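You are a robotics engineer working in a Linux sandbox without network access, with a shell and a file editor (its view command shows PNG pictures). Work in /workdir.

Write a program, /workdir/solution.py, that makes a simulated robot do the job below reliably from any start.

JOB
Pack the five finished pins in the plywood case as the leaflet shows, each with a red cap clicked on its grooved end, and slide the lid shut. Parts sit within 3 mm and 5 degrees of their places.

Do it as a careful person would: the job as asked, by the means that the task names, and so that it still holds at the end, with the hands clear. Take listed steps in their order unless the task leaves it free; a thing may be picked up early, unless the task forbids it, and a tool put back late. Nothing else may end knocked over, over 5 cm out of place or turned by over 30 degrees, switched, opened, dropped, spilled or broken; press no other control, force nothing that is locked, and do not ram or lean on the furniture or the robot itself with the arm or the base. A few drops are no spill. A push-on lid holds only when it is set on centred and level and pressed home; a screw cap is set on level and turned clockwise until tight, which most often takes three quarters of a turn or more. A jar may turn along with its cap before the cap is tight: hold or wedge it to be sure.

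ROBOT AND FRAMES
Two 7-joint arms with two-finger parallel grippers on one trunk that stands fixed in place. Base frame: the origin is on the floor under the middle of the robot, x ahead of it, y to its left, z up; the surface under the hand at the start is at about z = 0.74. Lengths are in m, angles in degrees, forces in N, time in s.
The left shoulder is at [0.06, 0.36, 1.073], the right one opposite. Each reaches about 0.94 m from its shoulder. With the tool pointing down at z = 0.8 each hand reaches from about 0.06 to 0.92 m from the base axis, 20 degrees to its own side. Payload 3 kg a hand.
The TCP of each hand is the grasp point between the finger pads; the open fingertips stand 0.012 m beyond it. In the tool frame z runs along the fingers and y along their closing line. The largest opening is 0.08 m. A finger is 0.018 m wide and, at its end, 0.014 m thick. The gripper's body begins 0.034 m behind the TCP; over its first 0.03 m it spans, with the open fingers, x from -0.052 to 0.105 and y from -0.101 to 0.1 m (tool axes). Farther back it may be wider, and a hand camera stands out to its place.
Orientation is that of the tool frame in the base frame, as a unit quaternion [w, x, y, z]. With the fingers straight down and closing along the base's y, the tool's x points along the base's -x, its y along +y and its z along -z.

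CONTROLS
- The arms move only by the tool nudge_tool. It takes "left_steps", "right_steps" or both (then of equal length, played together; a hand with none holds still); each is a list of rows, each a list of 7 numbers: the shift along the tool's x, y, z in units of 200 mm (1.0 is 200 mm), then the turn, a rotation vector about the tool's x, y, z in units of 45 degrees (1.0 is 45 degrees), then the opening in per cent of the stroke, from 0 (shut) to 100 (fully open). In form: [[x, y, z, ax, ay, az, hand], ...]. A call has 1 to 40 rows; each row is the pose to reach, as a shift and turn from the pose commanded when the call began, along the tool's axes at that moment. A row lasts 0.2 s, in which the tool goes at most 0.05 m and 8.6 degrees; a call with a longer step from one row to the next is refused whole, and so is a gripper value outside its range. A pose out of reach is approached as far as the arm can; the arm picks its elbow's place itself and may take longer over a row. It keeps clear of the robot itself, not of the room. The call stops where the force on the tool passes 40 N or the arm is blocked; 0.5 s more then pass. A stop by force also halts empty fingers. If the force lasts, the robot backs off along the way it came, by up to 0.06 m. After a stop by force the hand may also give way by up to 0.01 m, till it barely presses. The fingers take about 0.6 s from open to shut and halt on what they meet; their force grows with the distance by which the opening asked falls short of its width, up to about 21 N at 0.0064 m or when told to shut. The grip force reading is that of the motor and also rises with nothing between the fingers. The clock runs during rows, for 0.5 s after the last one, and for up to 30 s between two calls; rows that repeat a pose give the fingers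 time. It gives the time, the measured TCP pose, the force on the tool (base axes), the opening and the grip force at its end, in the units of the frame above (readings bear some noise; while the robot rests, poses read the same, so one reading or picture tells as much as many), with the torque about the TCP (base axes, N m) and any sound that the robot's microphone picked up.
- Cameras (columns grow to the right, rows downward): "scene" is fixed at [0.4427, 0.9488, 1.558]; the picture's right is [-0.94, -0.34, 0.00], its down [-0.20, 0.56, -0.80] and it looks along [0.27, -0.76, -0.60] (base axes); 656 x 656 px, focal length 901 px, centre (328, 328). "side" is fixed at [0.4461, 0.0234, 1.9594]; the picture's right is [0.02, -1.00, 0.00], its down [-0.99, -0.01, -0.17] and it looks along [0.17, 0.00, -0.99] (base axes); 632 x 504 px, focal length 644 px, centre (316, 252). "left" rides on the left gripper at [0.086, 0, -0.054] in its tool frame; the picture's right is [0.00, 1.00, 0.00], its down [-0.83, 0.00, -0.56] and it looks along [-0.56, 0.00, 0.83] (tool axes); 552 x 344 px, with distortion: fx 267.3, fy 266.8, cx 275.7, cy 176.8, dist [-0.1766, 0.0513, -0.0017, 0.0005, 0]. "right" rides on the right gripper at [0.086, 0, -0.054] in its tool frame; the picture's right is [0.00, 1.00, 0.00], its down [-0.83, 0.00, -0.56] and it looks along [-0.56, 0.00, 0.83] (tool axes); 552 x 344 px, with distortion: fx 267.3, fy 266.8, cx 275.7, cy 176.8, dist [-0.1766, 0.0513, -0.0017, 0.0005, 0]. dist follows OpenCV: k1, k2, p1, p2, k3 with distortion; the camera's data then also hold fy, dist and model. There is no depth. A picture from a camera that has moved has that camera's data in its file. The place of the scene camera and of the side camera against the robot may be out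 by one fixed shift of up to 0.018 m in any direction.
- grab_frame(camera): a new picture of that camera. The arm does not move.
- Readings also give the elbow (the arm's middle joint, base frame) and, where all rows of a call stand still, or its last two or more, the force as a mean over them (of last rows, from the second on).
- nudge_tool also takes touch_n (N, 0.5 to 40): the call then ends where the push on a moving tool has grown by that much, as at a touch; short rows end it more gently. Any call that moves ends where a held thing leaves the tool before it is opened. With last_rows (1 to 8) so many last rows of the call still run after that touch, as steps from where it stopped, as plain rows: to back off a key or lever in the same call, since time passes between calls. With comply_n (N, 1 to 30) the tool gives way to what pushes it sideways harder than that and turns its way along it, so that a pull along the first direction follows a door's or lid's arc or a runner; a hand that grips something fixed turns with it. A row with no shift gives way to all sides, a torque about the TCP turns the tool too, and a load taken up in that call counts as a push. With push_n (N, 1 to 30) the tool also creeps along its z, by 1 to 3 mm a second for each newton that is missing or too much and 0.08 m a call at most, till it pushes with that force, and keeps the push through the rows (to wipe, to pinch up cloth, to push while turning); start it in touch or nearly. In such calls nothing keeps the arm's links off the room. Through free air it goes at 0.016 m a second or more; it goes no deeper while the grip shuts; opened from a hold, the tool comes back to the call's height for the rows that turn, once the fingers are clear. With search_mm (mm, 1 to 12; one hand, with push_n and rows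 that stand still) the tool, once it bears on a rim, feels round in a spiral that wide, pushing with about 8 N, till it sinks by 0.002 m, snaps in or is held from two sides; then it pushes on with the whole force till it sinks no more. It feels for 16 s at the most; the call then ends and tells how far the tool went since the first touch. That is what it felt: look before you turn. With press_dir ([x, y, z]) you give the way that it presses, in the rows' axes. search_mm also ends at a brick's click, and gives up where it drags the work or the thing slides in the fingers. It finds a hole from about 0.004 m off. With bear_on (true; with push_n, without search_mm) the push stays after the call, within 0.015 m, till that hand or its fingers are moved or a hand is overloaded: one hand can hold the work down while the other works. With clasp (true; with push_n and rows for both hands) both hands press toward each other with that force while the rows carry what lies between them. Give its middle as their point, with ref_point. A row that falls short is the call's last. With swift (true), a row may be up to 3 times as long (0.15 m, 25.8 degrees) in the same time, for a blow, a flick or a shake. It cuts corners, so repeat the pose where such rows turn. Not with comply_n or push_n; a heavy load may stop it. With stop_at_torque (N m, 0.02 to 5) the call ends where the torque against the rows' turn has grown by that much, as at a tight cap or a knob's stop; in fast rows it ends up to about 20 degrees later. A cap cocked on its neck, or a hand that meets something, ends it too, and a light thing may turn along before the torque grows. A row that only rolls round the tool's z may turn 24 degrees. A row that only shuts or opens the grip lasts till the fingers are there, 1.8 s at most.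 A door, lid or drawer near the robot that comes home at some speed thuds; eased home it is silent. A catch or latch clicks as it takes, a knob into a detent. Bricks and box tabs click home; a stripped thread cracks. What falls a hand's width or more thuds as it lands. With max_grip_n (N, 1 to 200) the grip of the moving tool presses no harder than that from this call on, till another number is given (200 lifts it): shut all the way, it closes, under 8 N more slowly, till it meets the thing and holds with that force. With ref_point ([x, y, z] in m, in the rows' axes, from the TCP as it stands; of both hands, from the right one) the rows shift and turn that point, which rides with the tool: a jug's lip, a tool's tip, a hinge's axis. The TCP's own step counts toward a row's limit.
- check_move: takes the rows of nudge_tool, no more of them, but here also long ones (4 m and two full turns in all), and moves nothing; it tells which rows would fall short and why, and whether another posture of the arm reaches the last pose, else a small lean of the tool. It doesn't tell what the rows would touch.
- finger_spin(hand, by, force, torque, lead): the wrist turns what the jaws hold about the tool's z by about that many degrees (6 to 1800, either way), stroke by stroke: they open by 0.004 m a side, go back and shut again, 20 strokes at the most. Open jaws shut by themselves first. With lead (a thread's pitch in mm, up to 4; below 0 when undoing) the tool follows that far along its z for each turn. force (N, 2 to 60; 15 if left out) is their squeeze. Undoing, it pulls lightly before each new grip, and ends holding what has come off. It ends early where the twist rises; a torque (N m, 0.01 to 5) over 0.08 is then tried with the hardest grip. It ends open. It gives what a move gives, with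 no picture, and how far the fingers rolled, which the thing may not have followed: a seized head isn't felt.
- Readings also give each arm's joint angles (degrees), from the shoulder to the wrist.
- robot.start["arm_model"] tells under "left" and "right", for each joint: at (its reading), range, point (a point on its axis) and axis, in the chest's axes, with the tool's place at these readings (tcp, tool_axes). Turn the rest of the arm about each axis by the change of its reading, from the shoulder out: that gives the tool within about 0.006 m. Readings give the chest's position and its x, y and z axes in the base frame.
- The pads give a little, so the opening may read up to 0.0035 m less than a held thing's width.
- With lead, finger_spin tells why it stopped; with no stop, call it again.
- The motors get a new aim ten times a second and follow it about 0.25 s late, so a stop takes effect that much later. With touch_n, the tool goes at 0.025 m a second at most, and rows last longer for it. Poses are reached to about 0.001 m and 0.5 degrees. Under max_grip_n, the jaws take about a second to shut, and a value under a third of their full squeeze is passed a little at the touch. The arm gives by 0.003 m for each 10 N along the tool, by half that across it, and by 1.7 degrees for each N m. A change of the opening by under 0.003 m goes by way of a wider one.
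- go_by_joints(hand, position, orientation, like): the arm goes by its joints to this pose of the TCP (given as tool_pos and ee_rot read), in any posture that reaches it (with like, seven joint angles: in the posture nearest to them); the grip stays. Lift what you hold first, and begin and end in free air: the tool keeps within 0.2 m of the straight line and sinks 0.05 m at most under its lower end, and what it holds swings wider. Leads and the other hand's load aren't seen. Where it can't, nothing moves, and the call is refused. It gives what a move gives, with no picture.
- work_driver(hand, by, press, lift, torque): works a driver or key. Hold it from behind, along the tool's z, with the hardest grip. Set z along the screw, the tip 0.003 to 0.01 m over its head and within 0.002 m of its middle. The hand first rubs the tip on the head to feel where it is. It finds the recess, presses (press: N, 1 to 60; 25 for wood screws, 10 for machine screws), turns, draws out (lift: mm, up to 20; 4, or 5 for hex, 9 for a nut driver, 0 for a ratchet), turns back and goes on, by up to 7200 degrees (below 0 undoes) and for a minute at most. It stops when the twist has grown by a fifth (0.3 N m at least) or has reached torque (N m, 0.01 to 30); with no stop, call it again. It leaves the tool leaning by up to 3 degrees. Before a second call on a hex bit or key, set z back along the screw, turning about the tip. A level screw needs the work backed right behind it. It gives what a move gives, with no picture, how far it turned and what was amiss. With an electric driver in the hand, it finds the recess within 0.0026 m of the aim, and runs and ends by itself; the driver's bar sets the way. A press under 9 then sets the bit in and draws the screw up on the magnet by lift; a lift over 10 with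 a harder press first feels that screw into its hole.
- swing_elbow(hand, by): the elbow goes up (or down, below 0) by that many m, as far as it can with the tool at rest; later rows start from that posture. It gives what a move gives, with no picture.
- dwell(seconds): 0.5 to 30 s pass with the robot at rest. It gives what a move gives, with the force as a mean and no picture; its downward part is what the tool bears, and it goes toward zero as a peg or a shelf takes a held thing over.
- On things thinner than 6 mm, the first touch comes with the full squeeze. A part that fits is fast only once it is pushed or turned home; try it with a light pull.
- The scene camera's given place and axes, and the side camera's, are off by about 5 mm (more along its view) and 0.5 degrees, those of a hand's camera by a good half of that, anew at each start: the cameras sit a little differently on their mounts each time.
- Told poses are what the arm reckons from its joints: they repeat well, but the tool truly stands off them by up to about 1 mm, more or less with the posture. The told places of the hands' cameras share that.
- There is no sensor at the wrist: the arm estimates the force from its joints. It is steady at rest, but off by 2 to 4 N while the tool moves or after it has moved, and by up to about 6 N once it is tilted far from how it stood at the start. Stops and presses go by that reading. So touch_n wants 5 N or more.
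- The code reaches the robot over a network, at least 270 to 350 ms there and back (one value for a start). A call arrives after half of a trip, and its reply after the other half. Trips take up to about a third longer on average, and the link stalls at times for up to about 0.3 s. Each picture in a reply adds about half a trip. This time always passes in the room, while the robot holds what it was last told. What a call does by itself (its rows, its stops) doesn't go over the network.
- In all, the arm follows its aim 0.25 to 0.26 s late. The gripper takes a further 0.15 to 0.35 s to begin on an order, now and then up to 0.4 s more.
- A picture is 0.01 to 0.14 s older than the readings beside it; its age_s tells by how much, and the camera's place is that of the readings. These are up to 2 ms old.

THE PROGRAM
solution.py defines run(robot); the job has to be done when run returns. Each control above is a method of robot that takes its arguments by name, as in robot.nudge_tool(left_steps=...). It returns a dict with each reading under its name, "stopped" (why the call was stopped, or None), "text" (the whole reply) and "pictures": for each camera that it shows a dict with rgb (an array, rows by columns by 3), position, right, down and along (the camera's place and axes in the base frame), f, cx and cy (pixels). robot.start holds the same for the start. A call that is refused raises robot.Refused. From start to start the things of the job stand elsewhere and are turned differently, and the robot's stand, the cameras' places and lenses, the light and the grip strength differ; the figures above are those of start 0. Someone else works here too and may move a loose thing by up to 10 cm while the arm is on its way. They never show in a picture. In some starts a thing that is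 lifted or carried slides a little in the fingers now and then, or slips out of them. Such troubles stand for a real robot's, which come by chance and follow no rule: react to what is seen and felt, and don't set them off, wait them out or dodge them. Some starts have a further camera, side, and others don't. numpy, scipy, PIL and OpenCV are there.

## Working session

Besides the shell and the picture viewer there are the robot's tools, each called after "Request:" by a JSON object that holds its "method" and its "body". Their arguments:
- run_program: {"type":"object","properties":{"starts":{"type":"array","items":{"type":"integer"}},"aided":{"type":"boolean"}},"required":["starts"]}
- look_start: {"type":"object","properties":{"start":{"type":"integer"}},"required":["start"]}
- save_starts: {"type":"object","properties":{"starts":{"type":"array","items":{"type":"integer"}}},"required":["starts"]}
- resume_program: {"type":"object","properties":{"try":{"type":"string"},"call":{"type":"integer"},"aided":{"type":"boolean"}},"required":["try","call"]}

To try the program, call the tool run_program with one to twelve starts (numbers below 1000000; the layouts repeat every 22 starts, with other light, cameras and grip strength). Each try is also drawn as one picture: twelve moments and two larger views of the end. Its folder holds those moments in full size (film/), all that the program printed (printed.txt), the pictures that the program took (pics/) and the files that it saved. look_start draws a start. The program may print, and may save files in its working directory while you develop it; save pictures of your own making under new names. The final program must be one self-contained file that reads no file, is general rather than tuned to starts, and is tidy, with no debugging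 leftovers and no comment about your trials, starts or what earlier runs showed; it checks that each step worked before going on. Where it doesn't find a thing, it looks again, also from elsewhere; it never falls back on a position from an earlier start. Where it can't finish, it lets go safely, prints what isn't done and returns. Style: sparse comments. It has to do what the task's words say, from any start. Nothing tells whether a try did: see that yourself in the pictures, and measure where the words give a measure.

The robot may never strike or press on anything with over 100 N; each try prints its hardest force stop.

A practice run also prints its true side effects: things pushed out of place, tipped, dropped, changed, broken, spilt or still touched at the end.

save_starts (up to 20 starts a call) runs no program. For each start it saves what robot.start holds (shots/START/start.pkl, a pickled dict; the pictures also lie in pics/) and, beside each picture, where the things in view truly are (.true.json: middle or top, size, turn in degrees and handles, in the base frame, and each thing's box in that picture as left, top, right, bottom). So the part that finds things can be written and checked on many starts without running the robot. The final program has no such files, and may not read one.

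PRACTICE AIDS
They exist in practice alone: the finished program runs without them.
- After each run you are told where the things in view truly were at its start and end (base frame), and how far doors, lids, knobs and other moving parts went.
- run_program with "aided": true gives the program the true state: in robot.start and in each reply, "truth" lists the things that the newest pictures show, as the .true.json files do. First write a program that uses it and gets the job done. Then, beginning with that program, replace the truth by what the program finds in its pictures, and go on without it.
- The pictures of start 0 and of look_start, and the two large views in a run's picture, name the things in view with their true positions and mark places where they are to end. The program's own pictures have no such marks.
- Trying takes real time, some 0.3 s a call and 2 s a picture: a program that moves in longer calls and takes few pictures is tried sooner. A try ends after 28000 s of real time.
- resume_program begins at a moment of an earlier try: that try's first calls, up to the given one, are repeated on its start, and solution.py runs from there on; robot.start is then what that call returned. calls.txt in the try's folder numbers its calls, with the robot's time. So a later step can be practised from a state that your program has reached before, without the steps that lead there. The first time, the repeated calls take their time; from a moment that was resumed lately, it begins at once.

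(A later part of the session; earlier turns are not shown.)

```bash
cd /workdir && cat src/d_stray.py src/e_arm.py
```

```text
# ---------------------------------------------------------------- finding things that have fallen

# Frames on each part's long edges, the rolls about them to try, points that have its tint, and its core.
Stray = namedtuple('Stray', 'edges rolls probes core')
STRAYS = {
    'cap': Stray((), (), [(0, 0, 9)], [(0, 0, 9)]),
    'capped pin': Stray([shift(6, 0, 76) @ turn(x=way) for way in (90, -90)], range(0, 360, 30), [(0, 0, 140), (0, 0, 148)],
                        corners([0], [0], range(8, 146, 4))),
    'lid': Stray([turn(z=side) @ shift(89.5 if side % 180 else 83.5, 0, PLATE) @ turn(z=way)
                  for side in (0, 90, 180, 270) for way in (0, 180)], range(-30, 31, 2), corners((-60, 60), (-60, 60), [PLATE]),
                 corners(range(-75, 76, 5), range(-75, 76, 5), [6])),
    **{kind: Stray([shift(x, 0, z) for x in (-6, 6) for z in (0, SHAPES[kind].size[2])], range(0, 360, 15),
                   corners([0], (-76, -48, -16, 16, 48, 76), [9]), corners([0], range(-76, 77, 4), [level]))
       for kind, level in (('beech comb', 6), ('black comb', 12))},
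}
RED_WALL = corners([INNER_X], (-INNER_Y, INNER_Y), (FLOOR, RIM))


def unexplained(shot, known):
    """The pixels whose edges, and those whose colours, are not due to the known things."""
    ways = np.array([(np.cos(angle), np.sin(angle)) for angle in np.radians(np.arange(0, 180, 15))])
    layers, colours = np.ones((len(ways), *shot.log.shape[:2]), np.uint8), np.ones(shot.log.shape[:2], np.float32)
    for thing in known:
        _, pixel, normal, _, _ = shot.outline(thing.shape, thing.pose, known)
        if len(pixel) < 3:
            continue
        strokes = (pixel[:, None] + [[-3], [3]] * (normal[:, ::-1] * [-1, 1])[:, None]).round().astype(np.int32)
        alike, hull = np.abs(ways @ normal.T) > 0.95, cv2.convexHull(strokes.reshape(-1, 2))
        for layer, chosen in zip(layers, alike):
            cv2.polylines(layer, strokes[chosen], False, 0, 3)
            if thing.shape.turned and chosen.mean() > 0.4:
                cv2.fillConvexPoly(layer, hull, 0)
        if thing.kind == 'case' and apply(inv(thing.pose), shot.pose[:3, 3])[0] < INNER_X:
            cv2.fillConvexPoly(colours, cv2.convexHull(shot.project(apply(thing.pose, RED_WALL)).astype(np.int32)), 0)
        if thing.kind in ('cap', 'capped pin'):
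            cap = drum(11, thing.shape.size[2] + np.array([-20, 2]))
            cv2.fillConvexPoly(colours, cv2.convexHull(shot.project(apply(thing.pose, cap)).astype(np.int32)), 0)
    uu, uv, vv = np.moveaxis(cv2.blur(shot.tensor, (3, 3)), -1, 0)
    way = np.round(np.degrees(np.arctan2(2 * uv, uu - vv)) / 30).astype(int) % len(ways)
    edges = np.take_along_axis(layers, way[None], 0)[0].astype(np.float32)
    return shot.cover_fingers(edges, 0), shot.cover_fingers(colours, 0)


class Clues:
    """What a picture shows near a place, apart from the things that are known."""

    def __init__(self, shot, table, kind, place, known):
        self.eye, self.shape, self.probes = shot.pose[:3, 3], SHAPES[kind], STRAYS[kind].probes
        edges, colours = unexplained(shot, known)
        self.shot, self.tint = copy(shot), tinted(shot, table, SEARCHES[kind].tint)
        self.shot.tensor = cv2.GaussianBlur(shot.tensor * edges[..., None], (0, 0), 0.7)
        self.plane = grid(*[place[k] + np.arange(-220, 221) for k in (0, 1)], [place[2]])[:, :, 0]
        self.log, self.free, self.blobs = (sample(image, shot.project(self.plane)) for image in (shot.log, edges, colours * self.tint))
        self.free *= over_the_table(self.plane, 40)

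    def lifted(self, points, heights):
        """Where the rays through points pass the heights."""
        return self.eye + (points - self.eye) * ((heights - self.eye[2]) / (points[..., 2] - self.eye[2]))[..., None]

    def long_edges(self):
        edges = cv2.Canny((60 * (self.log - 2)).clip(0, 255).astype(np.uint8), 10, 24) * (self.free > 0.6)
        lines = cv2.HoughLinesP(edges, 1, np.pi / 360, 30, minLineLength=50, maxLineGap=18)
        ends = [self.plane[[a, b], [c, d]] for c, a, d, b in (() if lines is None else lines[:, 0])]
        return sorted(ends, key=lambda pair: -np.linalg.norm(pair[1] - pair[0]))[:30]

    def spots(self):
        _, _, stats, centres = cv2.connectedComponentsWithStats((self.blobs > 0.7).astype(np.uint8))
        return [self.plane[round(row), round(column)] for (column, row), area in zip(centres, stats[:, 4]) if 60 < area < 1500]

    def shows(self, points, ahead):
        """How plainly edges run from the points toward those ahead, as a mean along each row."""
        pixel = self.shot.project(points)
        normal = unit(self.shot.project(ahead) - pixel)[..., ::-1] * [-1, 1]
        return self.shot.crispness(pixel, normal, self.shape.plain).mean(-1)

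    def rate(self, poses):
        tint = sample(self.tint, self.shot.project(apply(poses, self.probes))).mean(-1)
        if self.shape.turned:
            x, y, _ = apply(inv(poses), [self.eye])[:, 0].T
            poses = poses @ twist(np.degrees(np.arctan2(y, x))[:, None] * np.eye(6)[5])
        points, directions = self.shape.wire()
        return self.shows(apply(poses, points), apply(poses, points + 0.1 * directions)) * (0.3 + 0.7 * tint)


def over_the_table(points, margin=0.0):
    return (np.abs(points[..., 0] - 735) < 230 + margin) & (np.abs(points[..., 1]) < 570 + margin)


def possible(thing, known):
    """Whether a part could lie there: on or over the table, and not inside another thing."""
    core = apply(thing.pose, STRAYS[thing.kind].core)
    gap = min([(core[:, 2] - TABLE).min()] + [other.shape.gap(apply(inv(other.pose), core)) for other in known])
    return 2 < gap < 20 and bool(over_the_table(thing.middle()[:3, 3]))


def edges_in_space(clues, heights):
    """The ends of long edges that several pictures agree on, best first."""
    pairs, parts, found = grid(heights, heights).reshape(-1, 2), np.linspace(0, 1, 14)[:, None], []
    for clue in clues:
        for ends in clue.long_edges():
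            lines = clue.lifted(ends, pairs)
            points = lines[:, :1] + parts * (lines[:, 1:] - lines[:, :1])
            merit = sum(other.shows(points[:, :-1], points[:, 1:]) for other in clues if other is not clue)
            merit *= np.linalg.norm(ends[1] - ends[0]).clip(0, 150) ** 0.5
            for _ in range(2):
                best = merit.argmax()
                found.append((merit[best], lines[best]))
                merit = merit * (np.abs(pairs - pairs[best]).max(1) > 9)
    return [line for _, line in sorted(found, key=lambda pair: -pair[0])[:20]]


def likely_poses(clues, kind, place):
    """Stacks of poses, each of which would account for one edge or one spot of colour."""
    heights, stray = place[2] + np.arange(-30, 55, 2.5), STRAYS[kind]
    if kind == 'cap':
        lying = np.array([ORIGIN] + [turn(z=yaw) @ turn(y=90) for yaw in range(0, 180, 15)]) @ shift(z=-9)
        for clue in clues:
            for spot in clue.spots():
                yield np.concatenate([shift(*centre) @ lying for centre in clue.lifted(spot, heights)])
        return
    for start, end in edges_in_space(clues, heights):
        slack = max(0, 85 - np.linalg.norm(end - start) / 2) + 10
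        steps = grid([0], np.arange(-slack, slack, 4), [0], [0], stray.rolls, [0]).reshape(-1, 6)
        yield np.concatenate([spanning(start, end) @ twist(steps) @ inv(edge) for edge in stray.edges])


def hollowness(shots, pose, others):
    """How much darker a cap's upper end is in its middle than at its rim, in the picture that faces it most."""
    top = pose @ shift(z=18)
    facing = [apply(inv(top), shot.pose[:3, 3]) for shot in shots]
    shot, eye = max(zip(shots, facing), key=lambda pair: unit(pair[1])[2] * pair[0].sees(top[None, :3, 3], others)[0])
    rim, middle = (sample(shot.log, shot.project(apply(top, drum(radius, [0]))))[:, 0].mean() for radius in (7, 2.5))
    return (rim - middle - 0.15) * max(0.0, unit(eye)[2])


def right_way_round(shots, cap, others):
    """A cap's pose, turned end for end if its hollow end was taken for the closed one."""
    return min((cap, moved(cap, (0, 0, 0, 180, 0, 0), SHAPES['cap'].middle)), key=lambda pose: hollowness(shots, pose, others))


def squared(kind, pose):
    """The pose that looks the same and that plans expect; exactly on the table if the part stands there."""
    if SHAPES[kind].turned:
        pose = pose @ turn(z=bearing(pose[2]) if abs(pose[2, 2]) < 0.9 else -heading(pose))
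    elif kind != 'lid' and pose[1, 1] < 0:
        pose = pose @ turn(z=180)
    level = pose[2, 2] > (0.9 if kind == 'cap' else 0.99) and abs(pose[2, 3] - TABLE) < 3
    return on_table(*pose[:2, 3], heading(pose)) if level else pose


def find_stray(shots, table, kind, place, known):
    """A part that lies anyhow near a place, from several pictures; None if it is not there."""
    clues, shape = [Clues(shot, table, kind, place, known) for shot in shots], SHAPES[kind]
    rated, guesses, found = [], [], []
    for poses in likely_poses(clues, kind, place):
        poses = poses[(apply(poses, shape.wire()[0])[..., 2].min(1) > TABLE - 6) & over_the_table((poses @ shape.middle)[:, :3, 3])]
        if len(poses):
            merit = np.mean([clue.rate(poses) for clue in clues], axis=0)
            rated += [(merit[k], poses[k]) for k in np.argsort(-merit)[:5]]
    for _, pose in sorted(rated, key=lambda pair: -pair[0]):
        if len(guesses) < 12 and not any(np.all(gaps(pose @ shape.middle, guess @ shape.middle) < (3, 12)) for guess in guesses):
            guesses.append(pose)
    if SEARCHES[kind].size:
        guesses += [thing.pose for shot in shots for thing in find(shot, table, kind, place, 200, known)[:1]]
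    for guess in guesses:
        swing = 20 if kind == 'cap' else 4
        thing = fit(shots, kind, guess, (4, 4, 4, swing, 12, 0 if shape.turned else 4), (2, 2, 2, 0, 0, 0), shape.middle, known)
        novel = np.mean([clue.rate(thing.pose[None])[0] for clue in clues])
        if thing.score > 0.63 and novel > 0.25 and possible(thing, known):
            found.append((thing.score + novel, thing))
    if not found:
        return None
    thing = max(found, key=lambda pair: pair[0])[1]
    return Thing(kind, squared(kind, right_way_round(shots, thing.pose, known) if kind == 'cap' else thing.pose), thing.score)


# ---------------------------------------------------------------- the arms

class Setback(Exception):
    """A step went wrong in a way that another attempt may mend; it may put a thing's place in doubt."""

    def __init__(self, reason, doubted=None):
        super().__init__(reason)
        self.doubted = doubted


class Impasse(Exception):
    """The job cannot go on."""


@dataclass
class Load:
    """What a hand holds, and its pose in the tool's frame. A handy load can be packed as it is held."""
    kind: str
    grip: np.ndarray
    width: float
    handy: bool = True
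    pass_on: bool = False


HAND_BOXES = [((-24, -102, -50), (24, 102, -34)), ((-35, -104, -130), (35, 104, -50)), ((-53, -25, -130), (0, 25, -55)),
              ((0, -22, -130), (106, 22, -34)), ((-60, -60, -270), (60, 60, -130))]
FINGER_STEPS = [(15, -6, 12), (19, -12, -6), (23, -18, -12), (27, -34, -18)]
WRIST_BACK, WRIST_ASIDE, EASY_STRETCH, FULL_STRETCH = 207.0, 88.0, 692.0, 711.0


def hand_boxes(opening):
    return np.array(HAND_BOXES + [((-9.5, low, z0), (9.5, low + thick, z1)) for thick, z0, z1 in FINGER_STEPS
                                  for low in (opening / 2, -opening / 2 - thick)])


def clearance(tool, opening, points):
    """The least distance from the hand to the points."""
    points = points[np.linalg.norm(points - apply(tool, (0, 0, -90)), axis=1) < 180]
    if not len(points):
        return np.inf
    low, high = np.moveaxis(hand_boxes(opening)[:, :, None], 1, 0)
    local = apply(inv(tool), points)
    beyond = np.maximum(low - local, local - high)
    return float((np.linalg.norm(beyond.clip(0), axis=2) + beyond.max(2).clip(None, 0)).min())


def over_table(tool, opening):
    """The height of the hand's lowest point."""
    return tool[2, 3] - TABLE + (hand_boxes(opening) * tool[2, :3]).min(1).sum(1).min()


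class Arm:
    def __init__(self, robot, side):
        self.robot, self.side, self.sign = robot, side, 1 if side == 'left' else -1
        self.model, self.chest = robot.start['arm_model'][side], shift(*1000 * np.array(robot.start['chest position']))
        self.chest[:3, :3] = np.array(robot.start['chest axes']).T
        self.shoulder = apply(self.chest, 1000 * np.array(self.model['point'][0]))
        self.mount, self.table, self.load, self.jaws = ORIGIN, None, None, 80.0
        self.rest = on_table(500, 480 * self.sign) @ shift(z=310) @ DOWN
        self.read(robot.start)
        self.camera = inv(self.tool) @ Shot.told_pose(robot.start['pictures'].get(side) or self.picture())

    def read(self, reply):
        w, x, y, z = reply[self.side + '_ee_rot']
        self.tool = shift(*1000 * np.array(reply[self.side + '_tool_pos']))
        self.tool[:3, :3] = Rotation.from_quat([x, y, z, w]).as_matrix()
        self.opening, self.joints = 1000 * reply[self.side + '_width'], np.array(reply[self.side + '_joint angles'])
        self.stopped, self.heard = reply.get('stopped'), str(reply.get('heard') or '')
        if self.load and self.opening < self.load.width - 3.5:
            fallen, self.load = self.held(), None
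            raise Setback(f'the {fallen.kind} left the fingers', fallen)

    def held(self):
        return Thing(self.load.kind, self.tool @ self.load.grip)

    def holding(self, pose):
        """The tool's pose that puts the load at a pose."""
        return pose @ inv(self.load.grip)

    def picture(self):
        return self.robot.grab_frame(camera=self.side)['pictures'][self.side]

    def look(self):
        picture = self.picture()
        self.tool = Shot.told_pose(picture) @ inv(self.camera)
        shot = Shot(picture, self.tool, self.opening, self.mount)
        if self.table is None:
            self.table = table_colour(shot)
        return shot

    def stretch(self, tool):
        """How far the wrist has to be from the shoulder for a pose."""
        x, y, z = apply(inv(tool), self.shoulder)
        return float(np.hypot(np.hypot(x, y) - WRIST_ASIDE, z + WRIST_BACK))

    def inward(self, tool):
        """How far a slanted tool points to the inside of the way from the shoulder to the wrist."""
        return self.sign * (self.outward(tool) - bearing(tool[:, 2]))

    def outward(self, tool):
        return bearing(apply(tool, (0, 0, -WRIST_BACK)) - self.shoulder)

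    def reaches(self, tool, stretch=EASY_STRETCH + 6):
        # The wrist bends back only a little, so near the shoulder a steep slant has to point outward.
        low, high = (-45, 45) if self.stretch(tool) > 640 else (-100, -35)
        if tool[2, 2] > -0.55 or self.stretch(tool) > stretch or tool[2, 2] > -0.8 and not low < self.inward(tool) < high:
            return False
        return -195 < self.sign * (self.yaw_and_lean(tool)[0] - self.outward(tool)) < 105

    def wound_up(self):
        return bool(np.abs(self.joints[[0, 2]]).max() > 70)

    def at_a_limit(self):
        return bool(np.abs(self.joints[:, None] - self.model['range']).min() < 3)

    def play(self, steps, **options):
        rows = [[*map(float, step / [200, 200, 200, 45, 45, 45]), self.jaws / 0.8] for step in steps]
        try:
            self.read(self.robot.nudge_tool(**{self.side + '_steps': rows}, **options))
        except self.robot.Refused as refusal:
            raise Setback(f'the {self.side} arm refused a move ({refusal})') from None

    def move(self, *poses, step=42.0, touch=None, **options):
        """Go straight through the poses. False if a touch that was felt for ended it."""
        path, last = [], self.tool
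        for pose in poses:
            gap = untwist(inv(last) @ pose)
            count = int(max(np.linalg.norm(gap[:3]) / step, np.linalg.norm(gap[3:]) / 7.5)) + 1
            path += [blend(last, pose, (k + 1) / count) for k in range(count)]
            last = pose
        if touch:
            options['touch_n'] = touch
        else:
            path += [last] * 2
        short = False
        while path:
            steps = [untwist(inv(self.tool) @ pose) for pose in path[:40]]
            count = next((k for k, s in enumerate(steps) if np.linalg.norm(s[3:]) > 160), len(steps))
            self.play(steps[:count], **options)
            miss, was_short = gaps(self.tool, path[count - 1]), short
            short = np.any(miss > (7, 4))
            if touch and (self.stopped or short):
                return False
            if self.stopped or short and (was_short or np.any(miss > (20, 7))):
                raise Setback(f'the {self.side} arm did not get there ({self.stopped})')
            path = path[count - short:]
        return True

    def settle(self, goal, within=0.3):
        for _ in range(4):
            miss = untwist(inv(self.tool) @ goal)
            if np.linalg.norm(miss[:2]) < within and abs(miss[2]) < 3 * within and np.abs(miss[3:]).max() < within:
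                return
            self.move(goal, step=15)

    def set_jaws(self, opening):
        self.jaws = min(float(opening), 80.0)
        if opening:
            self.load = None
        self.play([np.zeros(6)])

    def close_on(self, load):
        self.set_jaws(0)
        if abs(self.opening - load.width + 0.5) > 2:
            raise Setback(f'the fingers did not close on the {load.kind}')
        self.load = load

    def let_go(self, wider, back=40.0):
        self.set_jaws(self.opening + wider)
        self.move(self.tool @ shift(z=-15), self.within_reach(self.tool @ shift(z=-back)), step=20)

    def within_reach(self, pose):
        inward = unit(np.r_[(self.shoulder - pose[:3, 3])[:2], 0])
        return shift(*1.3 * inward * max(0.0, self.stretch(pose) - FULL_STRETCH + 8)) @ pose

    def rise(self, level):
        if self.tool[2, 3] < level - 1:
            self.move(self.within_reach(raised(self.tool, level - self.tool[2, 3])))

    def yaw_and_lean(self, tool):
        """A pose as a yaw within the wrist's range and a lean from pointing down."""
        up = -tool[:3, 2]
        lean = unit(np.cross([0, 0, 1], up)) * np.degrees(np.arccos(up[2].clip(-1, 1)))
        middle = -60 * self.sign
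        return (heading(turn(*-lean) @ tool @ DOWN) - middle + 180) % 360 - 180 + middle, lean

    def travel(self, goal, level):
        """Up to the level, across with the wrist turning the way it can, and down to the goal."""
        start, end = (pose[:3, 3].clip([-np.inf, -np.inf, level], None) for pose in (self.tool, goal))
        (yaw0, lean0), (yaw1, lean1) = self.yaw_and_lean(self.tool), self.yaw_and_lean(goal)
        parts = np.linspace(0, 1, int(abs(yaw1 - yaw0) / 60) + 2)
        across = [at(start + t * (end - start), turn(*lean0 + t * (lean1 - lean0)) @ turn(z=yaw0 + t * (yaw1 - yaw0)) @ DOWN)
                  for t in parts]
        self.move(*map(self.within_reach, across[int(self.tool[2, 3] >= level):]), goal)

    def forward(self, joints):
        pose = shift(*1000 * np.array(self.model['tcp']))
        pose[:3, :3] = np.array(self.model['tool_axes']).T
        for point, axis, change in list(zip(self.model['point'], self.model['axis'], joints - self.model['at']))[::-1]:
            hinge = shift(*1000 * np.array(point))
            pose = hinge @ turn(*change * unit(np.array(axis))) @ inv(hinge) @ pose
        return self.chest @ pose

    def swing(self, goal, posture, hops=2):
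        """Change the arm's posture by its joints, in hops along the straight way to the goal."""
        start, first = self.tool[:3, 3], self.joints
        for part in np.arange(1, hops + 1) / hops:
            like = first + part * (np.array(posture) - first)
            pose = goal if part == 1 else at(start + part * (goal[:3, 3] - start), self.forward(like))
            x, y, z, w = Rotation.from_matrix(pose[:3, :3]).as_quat()
            try:
                self.read(self.robot.go_by_joints(hand=self.side, position=(pose[:3, 3] / 1000).tolist(),
                                                  orientation=[w, x, y, z], like=like.tolist()))
            except self.robot.Refused as refusal:
                if hops > 4:
                    raise Setback(f'the {self.side} arm cannot change its posture ({refusal})') from None
                return self.swing(goal, posture, hops + 1)
            if self.stopped:
                raise Setback(f'the {self.side} arm did not get there ({self.stopped})')
```

```bash
cd /workdir && cat src/f_bench.py src/g_plans.py
```

```text
# ---------------------------------------------------------------- what is where

def pin_seat(y):
    return shift(-76, y, PIN_LEVEL) @ turn(y=90) @ turn(z=180)


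KIT = {'case': 1, 'block': 1, 'lid': 1, 'beech comb': 2, 'black comb': 2, 'cap': 5, 'capped pin': 5}
HOLES, NOTCHES = HOLE_PITCH * np.arange(2, -3, -1), PITCH * np.array([2, -2, 1, -1, 0])
SEATS = {'beech comb': FLOOR, 'black comb': 27.0}
# The parts in the leaflet's order, with their poses in the case's frame.
SEATING = [*[Thing('beech comb', shift(x, 0, SEATS['beech comb'])) for x in (SLOT_X, -SLOT_X)],
           *[Thing('capped pin', pin_seat(y)) for y in NOTCHES],
           *[Thing('black comb', shift(x, 0, SEATS['black comb'])) for x in (SLOT_X, -SLOT_X)],
           Thing('lid', shift(INNER_X - 83.5, 0, LEDGE))]
# How a packed part is fitted, and how far it may seem off its seat: along and about its own axes.
Check = namedtuple('Check', 'give spans limits least')
COMB_CHECK = Check((0.3, 0.7, 6, 4, 0.5, 0.2), (0, 0, 8, 6, 0, 0), (3, 3, 2.2, 2.2, 5, 5), 0.55)
CHECKS = {'beech comb': COMB_CHECK, 'black comb': COMB_CHECK,
          'capped pin': Check((1, 2, 4, 1, 1, 0), (0, 0, 5, 0, 0, 0), (2.5, 2.5, 4.5, 3, 3, 9), 0.65),
          'lid': Check((6, 1, 1, 0.5, 0.5, 0.5), (8, 0, 0, 0, 0, 0), (2.5, 3, 3, 3, 3, 3), 0.65)}


class Bench:
    """The loose things, the pins left in the block and the parts packed in the case."""

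    def __init__(self):
        self.loose, self.packed, self.drawn, self.capped = [], [], 0, False

    def all(self, kind):
        return [thing for thing in self.loose if thing.kind == kind]

    def one(self, kind):
        return self.all(kind)[0]

    def todo(self):
        return [part for part in SEATING if part not in self.packed]

    def hole(self, number):
        return self.one('block').pose @ shift(0, HOLES[number], PIN_FOOT)

    def pins(self):
        return [Thing('capped pin' if self.capped and k == self.drawn else 'pin', self.hole(k))
                for k in range(self.drawn, len(HOLES)) if self.all('block')]

    def around(self, thing=None):
        contents = [Thing(part.kind, case.pose @ part.pose) for case in self.all('case') for part in self.packed if part is not thing]
        return [other for other in self.loose if other is not thing] + self.pins() + contents

    def cloud(self, thing=None):
        return np.concatenate([np.zeros((0, 3))] + [other.cloud() for other in self.around(thing)])

    def level(self, start, end):
        """A height at which a hand clears everything between two poses."""
        points = self.cloud()
        way = np.linspace(start[:2, 3], end[:2, 3], 12)
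        near = np.linalg.norm(points[:, None, :2] - way, axis=2).min(1) < 150
        return points[near, 2].max(initial=TABLE) + 60

    def missing(self, kind):
        """How many of a kind are not accounted for, with both hands empty."""
        in_use = {'cap': self.drawn + self.capped, 'capped pin': len(HOLES) - self.drawn}.get(kind, 0)
        return KIT[kind] - in_use - sum(thing.kind == kind for thing in self.loose + self.packed)

    def collect(self, shot, table, kinds):
        for kind in filter(self.missing, kinds):
            self.loose += find(shot, table, kind, (740, shot.pose[1, 3] / 2), 380, self.around())[:self.missing(kind)]

    def confirm(self, arm, thing, slack=4.0, shot=None):
        """Correct a thing's place by a picture; a Setback if it is not there or thereabouts."""
        shot, least = shot or arm.look(), SEARCHES[thing.kind].least
        held = [arm.held()] if arm.load else []
        seen = [refit(shot, thing, slack, self.around(thing) + held)]
        if seen[0].score < least + 0.15 and thing.stands():
            seen += find(shot, arm.table, thing.kind, thing.pose[:2, 3], 120, [t for t in self.loose if t is not thing])[:1]
        best = max(seen, key=lambda found: found.score)
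        if best.score < least:
            raise Setback(f'the {thing.kind} is not where it was', thing)
        fallen_cap = thing.kind == 'cap' and not thing.stands()
        thing.pose = right_way_round([shot], best.pose, self.around(thing)) if fallen_cap else best.pose

    def offset(self, shots, part):
        """How far a part is seen off its seat in the case; far off if it is not seen there."""
        check, seat, middle = CHECKS[part.kind], self.one('case').pose @ part.pose, part.shape.middle
        seen = fit(shots, part.kind, seat, check.give, check.spans, middle, self.around(part))
        return untwist(inv(seat @ middle) @ seen.pose @ middle) if seen.score > check.least else np.full(6, np.inf)

    def sits(self, shots, part):
        return bool(np.all(np.abs(self.offset(shots, part)) < CHECKS[part.kind].limits))

    def claim(self, shots, kind):
        """Enter a missing part that is seen in its seat, back in its hole or on its pin. False if there is none."""
        for part in self.todo()[:1]:
            if part.kind == kind and self.sits(shots, part):
                self.packed.append(part)
                return True
        if kind == 'capped pin' and not self.capped:
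            pin = fit(shots, kind, self.hole(self.drawn - 1), (1, 1, 1, 1.5, 1.5, 0), (0, 0, 0, 2, 2, 0), others=self.around())
            if pin.score > 0.7:
                self.drawn, self.capped = self.drawn - 1, True
                return True
        if kind == 'cap' and self.pins() and not self.capped:
            home = self.hole(self.drawn) @ shift(z=CAPPED_LENGTH - 18)
            cap = fit(shots, kind, home @ shift(z=7), (2, 2, 6, 3, 3, 0), (2, 2, 8, 0, 0, 0), others=self.loose)
            if cap.score > SEARCHES[kind].least:
                self.capped = bool(cap.pose[2, 3] < home[2, 3] + 1.5)
                self.loose += [] if self.capped else [Thing(kind, squared(kind, cap.pose))]
                return True
        return False


# ---------------------------------------------------------------- plans

Hold = namedtuple('Hold', 'cost tool opening load')
Grasp = namedtuple('Grasp', 'merit arm thing hold')
HOOK_DEPTH, HOOK_GAP, SKEW_PULL = 6.5, 2.5, 32.0
PIN_GRIP = shift(z=7) @ turn(y=90) @ shift(z=-82)
BY_END, AWKWARD = 1.5 * PITCH, 40.0


def across(arm, x, y, z):
    """The tool pointing down, closing along x, with its camera on the arm's own side."""
    return shift(x, y, z) @ turn(z=-90 * arm.sign) @ DOWN


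def comb_load(arm, kind, offset=PITCH / 2, side=0):
    shape = SHAPES[kind]
    width, height = shape.size[[2, 0] if side % 180 else [0, 2]]
    grip = inv(shape.middle @ turn(y=side) @ across(arm, 0, offset * arm.sign, height / 2 + 2))
    return Load(kind, grip, width, not side and offset != BY_END, bool(side) and offset == BY_END)


def leaned(load, lean):
    """The load with the hand leaning along it, about the lower edge of the fingertips."""
    edge, slight = shift(9.5 * np.sign(lean), 0, 12), abs(lean) < 15
    return Load(load.kind, edge @ turn(y=lean) @ inv(edge) @ load.grip, load.width, load.handy and slight, load.pass_on and slight)


def holds(arm, kind):
    """Ways to hold a thing, with the open tool's pose in its frame."""
    if kind == 'cap':
        for yaw, side, opening in product(range(-180, 180, 15), (0, 12, -12, *range(30, 331, 15)), (38, 27)):
            tool = shift(z=9) @ turn(z=yaw) @ turn(y=side) @ DOWN @ shift(z=-8)
            cost = abs(yaw + 15) / 60 + abs(side) / 3 if side < 15 else 15 + side / 5
            yield Hold(cost + 2 * (opening < 30), tool, opening, Load(kind, inv(tool), 17.0, side < 15 and arm.sign > 0))
    elif kind == 'capped pin':
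        for flip, slide, lean in product((0, 180), (0, 7, 14, -14, 28, -28, 42), (0, 12, -12, -30, -42)):
            load = leaned(Load(kind, turn(z=flip) @ shift(x=slide) @ PIN_GRIP, 12.0, not flip and 0 <= slide <= 14), lean)
            for roll, opening in product((0, 9, -9, 18, -18, 30, -30), (34, 24, 19)):
                cost = 10 * (not load.handy) + abs(slide - 5) / 5 + abs(lean) / 5 + abs(roll) / 6 + (34 - opening) / 5
                yield Hold(cost, turn(z=roll) @ inv(load.grip), opening, load)
    elif kind in SEATS:
        for side, offset, lean in product((0, 90, -90, 180), (PITCH / 2, BY_END, -PITCH / 2), (0, -30, -42)):
            load = leaned(comb_load(arm, kind, offset, side), lean)
            cost = AWKWARD - lean / 5 if lean else 15 + 15 * (offset != BY_END) if side else abs(offset - PITCH / 2) / 6
            for flip, roll, wider in product((0, 180), (0, 4, -4, 8, -8), (20, 9)):
                tool = turn(z=flip) @ inv(load.grip) @ moved(ORIGIN, (0, 0, 0, roll, 0, 0), shift(z=8))
                yield Hold(cost + abs(roll) / 3 + 2 * (wider < 10), tool, load.width + wider, load)
    else:
        x, z, opening, width = {'case': (-83.6, 48, 32, 8.75), 'lid': (HANDLE_X, 20, 40, 16.0)}[kind]
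        yield Hold(0, across(arm, x, 0, z), opening, Load(kind, inv(across(arm, x, 0, z)), width))


@lru_cache(None)
def ranked_holds(arm, kind):
    return sorted(holds(arm, kind), key=lambda hold: hold.cost)


def best_grasp(arm, thing, obstacles, shunned=()):
    """The roomiest grasp in reach, or None. Tool poses that have failed are shunned."""
    best = None
    for hold in ranked_holds(arm, thing.kind):
        if best and 10 - hold.cost <= best.merit:
            break
        tool = thing.pose @ hold.tool
        if abs(tool[2, 1]) > 0.5 or not arm.reaches(tool) or over_table(tool, hold.opening) < 0.5:
            continue
        room = min(clearance(tool @ shift(z=-back), hold.opening, obstacles) for back in (0, 20))
        merit = min(room, 10) - hold.cost - 6 * sum(np.all(gaps(tool, pose) < 8) for pose in shunned)
        if room > 1 and (not best or merit > best.merit):
            best = Grasp(merit, arm, thing, hold)
    return best


def pin_release(y):
    """Where a pin is let go. By the walls the hand leans inward, and the pin rolls down the notch."""
    outer = np.sign(y) * (abs(y) > 1.5 * PITCH)
    return shift(0, -3.5 * outer, 2 + 2 * abs(outer)) @ pin_seat(y) @ turn(z=18 * outer)


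def work_tools(left, right):
    """The poses, in the case's frame, that ask most of each arm."""
    return ([(left, pin_release(y) @ inv(PIN_GRIP)) for y in NOTCHES[:4]]
            + [(arm, shift(SLOT_X, 0, SEATS[kind]) @ inv(comb_load(arm, kind).grip))
               for arm, kind in ((left, 'black comb'), (right, 'beech comb'))])


def workable(bench, tools, pose, slack=0.0):
    if abs(heading(pose)) > 25 + slack or any(arm.stretch(pose @ tool) > EASY_STRETCH - 4 + slack for arm, tool in tools):
        return False
    pins = np.concatenate([np.zeros((0, 3))] + [pin.cloud() for pin in bench.pins()])
    return all(clearance(pose @ tool, 16, pins) >= 14 - slack for _, tool in tools)


def in_the_way(things, start, end, margin=6):
    """The things that hinder the case's slide or would be boxed in by it."""
    size, way = SHAPES['case'].size, [slid(start, end, part) for part in (0.2, 0.4, 0.6, 0.8)]
    return [thing for thing in things if any(covers(pose, size, thing.cloud(), margin) for pose in way)
            or covers(end, size, thing.cloud(), 42 if thing.kind == 'cap' else margin + 4)]


def work_place(bench, tools):
    """Where both arms reach all of the case, and the things that have to make way."""
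    case, best = bench.one('case'), (1e4, None, None)
    others = [thing for thing in bench.loose if thing is not case]
    places = [on_table(*place) for place in product(range(630, 731, 10), range(-120, 61, 10), range(-24, 25, 6))]
    efforts = [np.abs(untwist(inv(pose) @ case.pose)) @ [0.25, 0.5, 0, 0, 0, 1.5] for pose in places]
    for effort, pose in sorted(zip(efforts, places), key=lambda pair: pair[0]):
        if effort < best[0] and workable(bench, tools, pose):
            blockers = in_the_way(others, case.pose, pose)
            cost = effort + sum({'block': 1e4, 'lid': 200}.get(thing.kind, 60) for thing in blockers)
            best = min(best, (cost, pose, blockers), key=lambda plan: plan[0])
    if best[1] is None:
        raise Setback('there is no room for the case within reach')
    return best[1:]


def attitudes(load):
    """Orientations of the tool for putting a load down, with their costs: level, and right side up if it can."""
    for azimuth, pitch in product(range(-180, 180, 15), (0, 12, -12, 30, 42, 54)):
        tool = pitched(azimuth, pitch)
        pose = tool @ load.grip
        if load.kind == 'cap':
            cost = 20 * np.degrees(np.arccos(pose[2, 2].clip(-1, 1))) + (0 if pitch < 15 else abs(azimuth - 30))
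        elif load.kind == 'capped pin':
            cost = 900 * abs(pose[2, 2]) + 90 * abs(pose[1, 2])
        else:
            cost = 900 * abs(pose[2, 1]) + (abs(heading(pose)) if load.kind == 'lid' else 60 * abs(pose[0, 1]))
        yield cost + abs(pitch), tool


def free_spot(bench, arm, case_goal):
    """The tool's pose that leaves its load out of the case's way, where it can be taken again."""
    load, obstacles = arm.load, np.r_[bench.cloud(), Thing('case', case_goal).cloud()]
    taken = cKDTree(obstacles[:, :2])
    spots = grid(range(560, 831, 15), range(-60 if load.kind == 'cap' else -480, 481, 15)).reshape(-1, 2)
    plans = [(cost + np.linalg.norm(spot - arm.tool[:2, 3]) + 12 * max(0.0, 45 - room), spot, tool)
             for cost, tool in sorted(attitudes(load), key=lambda pair: pair[0])[:24]
             for spot, room in zip(spots, taken.query(spots)[0]) if room > 22]
    for margin, (_, spot, tool) in product((30, 15), sorted(plans, key=lambda plan: plan[0])):
        part = Thing(load.kind, tool @ load.grip)
        tool = shift(*spot - part.middle()[:2, 3], TABLE - part.lowest()) @ tool
        tool = raised(tool, max(0.0, 1 - over_table(tool, load.width + 10)))
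        part.pose = tool @ load.grip
        if (part.cloud()[:, 0].min() > 545 and taken.query(part.cloud()[:, :2])[0].min() > margin
                and (tool[2, 2] < -0.7 or spot[0] < 610) and arm.reaches(tool, EASY_STRETCH)
                and not in_the_way([part], bench.one('case').pose, case_goal) and clearance(tool, 38, obstacles) > 5):
            return tool
    raise Setback(f'there is no room for the {load.kind}')


def meeting(giver, taker):
    """The two tools' poses and the taker's load for passing a comb on, a quarter turn nearer to a hold from the top."""
    kind, plans = giver.load.kind, []
    for yaw, side, flip in product((0, 180), (0, 90, -90), (0, 180)):
        giving = turn(x=-45 * giver.sign) @ turn(z=yaw) @ DOWN
        giving = shift(*np.array([580, 0, TABLE + 190]) - (giving @ giver.load.grip)[:3, 3]) @ giving
        load = comb_load(taker, kind, BY_END, side)
        taking = giving @ giver.load.grip @ turn(z=flip) @ inv(load.grip)
        if taking[2, 2] < -0.5 and taking[1, 2] * giver.sign > 0.5 and apart(giving, taking) > BY_END:
            plans.append((abs(side), giving, taking, load))
    return min(plans, key=lambda plan: plan[0])[1:]


def footing(bar):
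    """The frame on the table under a comb or a lying pin, with y along it."""
    along = bar.pose[:, 2 if bar.kind == 'capped pin' else 1]
    return on_table(*bar.middle()[:2, 3], bearing(along) % 180 - 90)


def hook(bar, along, skew, pitch, gap=0.0):
    """Open fingers swung forward, their tips behind a bar's top edge; with a skew, only the farther one."""
    back, _, top = apply(inv(footing(bar)), bar.cloud()).max(0) if bar.kind in SEATS else (5, 0, 11)
    edge = footing(bar) @ shift(back + gap, along, top)
    return edge @ pitched(skew, pitch) @ shift(9, -40 * np.sign(skew), HOOK_DEPTH / np.cos(np.radians(pitch)) - 12)


def best_hook(arm, bar, obstacles):
    """The easiest hook, or None. At a pitch over 42 degrees the wrist would come down on things."""
    spots = (-12, 12, -48, 48) if bar.kind == 'beech comb' else (0, -12, 12, -28, 28, -48, 48)
    ways = [*product((0, -16, 16, -28, 28), [0], (30, 36, 42)), *product(spots, (-20, 20, -28, 28, -36, 36), (36, 42))]
    plans = []
    for along, skew, pitch in ways:
        tool = hook(bar, along, skew, pitch, HOOK_GAP)
        if arm.stretch(tool) <= FULL_STRETCH and arm.inward(tool) < 27 and clearance(tool, 80, obstacles) > 0.5:
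            strain = max(0.0, arm.stretch(tool) - EASY_STRETCH) ** 2 / 8 + max(0.0, arm.inward(tool) - 10)
            plans.append((strain + abs(along) * (0.7 if skew else 0.15) + abs(skew) / 3 + pitch / 10, along, skew, pitch))
    return min(plans)[1:] if plans else None


def dragged(bar, move):
    """A bar after a move that is given in its footing."""
    return Thing(bar.kind, footing(bar) @ move @ inv(footing(bar)) @ bar.pose)


def rake_goal(arm, bar, along, obstacles):
    """The move that brings a bar to a near place on the robot's side where it can be grasped; or None."""
    foot, best = footing(bar), (-np.inf, None)
    for x, y, yaw in product(range(10, 161, 5), (0, -20, 20), (0, -8, 8, -16, 16)):
        cost = x / 15 + abs(y) / 20 + abs(yaw) / 10
        if max(abs(y), abs(yaw)) > x / 3 or 10 - cost < best[0]:
            continue
        move = inv(foot) @ shift(-x, y) @ foot @ turn(z=yaw)
        there = dragged(bar, move)
        if covers(foot @ move, (12, 169), obstacles, 4) or clearance(hook(there, along, 0, 30), 80, obstacles) <= 3:
            continue
        grasp = best_grasp(arm, Thing(bar.kind, shift(x=4) @ there.pose), obstacles)
        if grasp and grasp.merit - cost > best[0] and best_grasp(arm, there, obstacles):
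            best = (grasp.merit - cost, move)
    return best[1]


def rake_plan(arm, bar, bench):
    """The hook for a bar on the table and the move that the bar will make; or None."""
    hooked = bar.kind not in ('cap', 'lid') and bar.lowest() < TABLE + 3 and best_hook(arm, bar, bench.cloud())
    if not hooked:
        return None
    along, skew, _ = hooked
    share = SKEW_PULL / (1 + (along / 45) ** 2)
    move = shift(x=-share) @ turn(z=np.degrees(share * along / 45 ** 2)) if skew else rake_goal(arm, bar, along, bench.cloud(bar))
    return None if move is None else (*hooked, move)


def presses(thing):
    """Poses of the shut fingers that bear on top of a thing, the most upright first."""
    along, cloud = thing.pose[:3, 2 if thing.kind == 'capped pin' else 1], thing.cloud()
    for pitch, offset in product((0, 15, 30, 42), [0] if thing.kind == 'cap' else (16, -16, 48, -48)):
        point = thing.middle()[:3, 3] + offset * along
        distances = np.linalg.norm(cloud[:, :2] - point[:2], axis=1)
        point[2] = cloud[distances < distances.min() + 6, 2].max()
        for azimuth in range(0, 360, 15):
            yield at(point, pitched(azimuth, pitch)) @ shift(x=9 * (pitch > 0), z=-12)


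def free_run(thing, way, others):
    """How far a thing can slide that way before it meets another or nears the table's edge."""
    steps, sky = np.arange(0, 241, 5), np.array([0, 0, 1e5])
    points = thing.cloud() + [0, 0, 3] + steps[:, None, None] * way
    points = points.reshape(-1, 3)
    under = np.any([other.shape.hides(apply(inv(other.pose), points), sky @ other.pose[:3, :3]) for other in others], axis=0)
    hindered = (under | ~over_the_table(points, -30)).reshape(len(steps), -1).sum(1)
    return steps[np.argmax(np.r_[hindered[1:] > np.minimum.accumulate(hindered)[:-1], True])]


def drag_plan(arms, thing, bench):
    """The arm, its pose on the thing and the shortest slide after which the thing can be grasped; or None."""
    obstacles, others, slides = bench.cloud(thing), bench.around(thing), []
    starts = [(arm, tool) for tool in presses(thing) for arm in arms
              if arm.reaches(tool, FULL_STRETCH - 4) and clearance(tool, 0, obstacles) > 1.5]
    rolls = thing.shape.turned and abs(thing.pose[2, 2]) < 0.9
    for angle in bearing(thing.pose[:, 2]) + np.array([0, 180, 15, -15, 165, 195]) if rolls else range(0, 360, 15):
        way = turn(z=angle)[:3, 0]
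        slides += [(length, way) for length in range(15, free_run(thing, way, others) - 4, 15)]
    for length, way in sorted(slides, key=lambda slide: slide[0]) if starts else ():
        places = [Thing(thing.kind, shift(*(length - back) * way) @ thing.pose) for back in (0, 8)]
        if any(all(best_grasp(arm, place, obstacles) for place in places) for arm in arms):
            for arm, tool in starts:
                stations = [shift(*part * length * way) @ tool for part in np.linspace(1, 0, length // 15, endpoint=False)]
                if all(arm.reaches(pose, FULL_STRETCH - 4) and clearance(pose, 0, obstacles) > 1.5 for pose in stations):
                    return arm, tool, length * way
    return None
```

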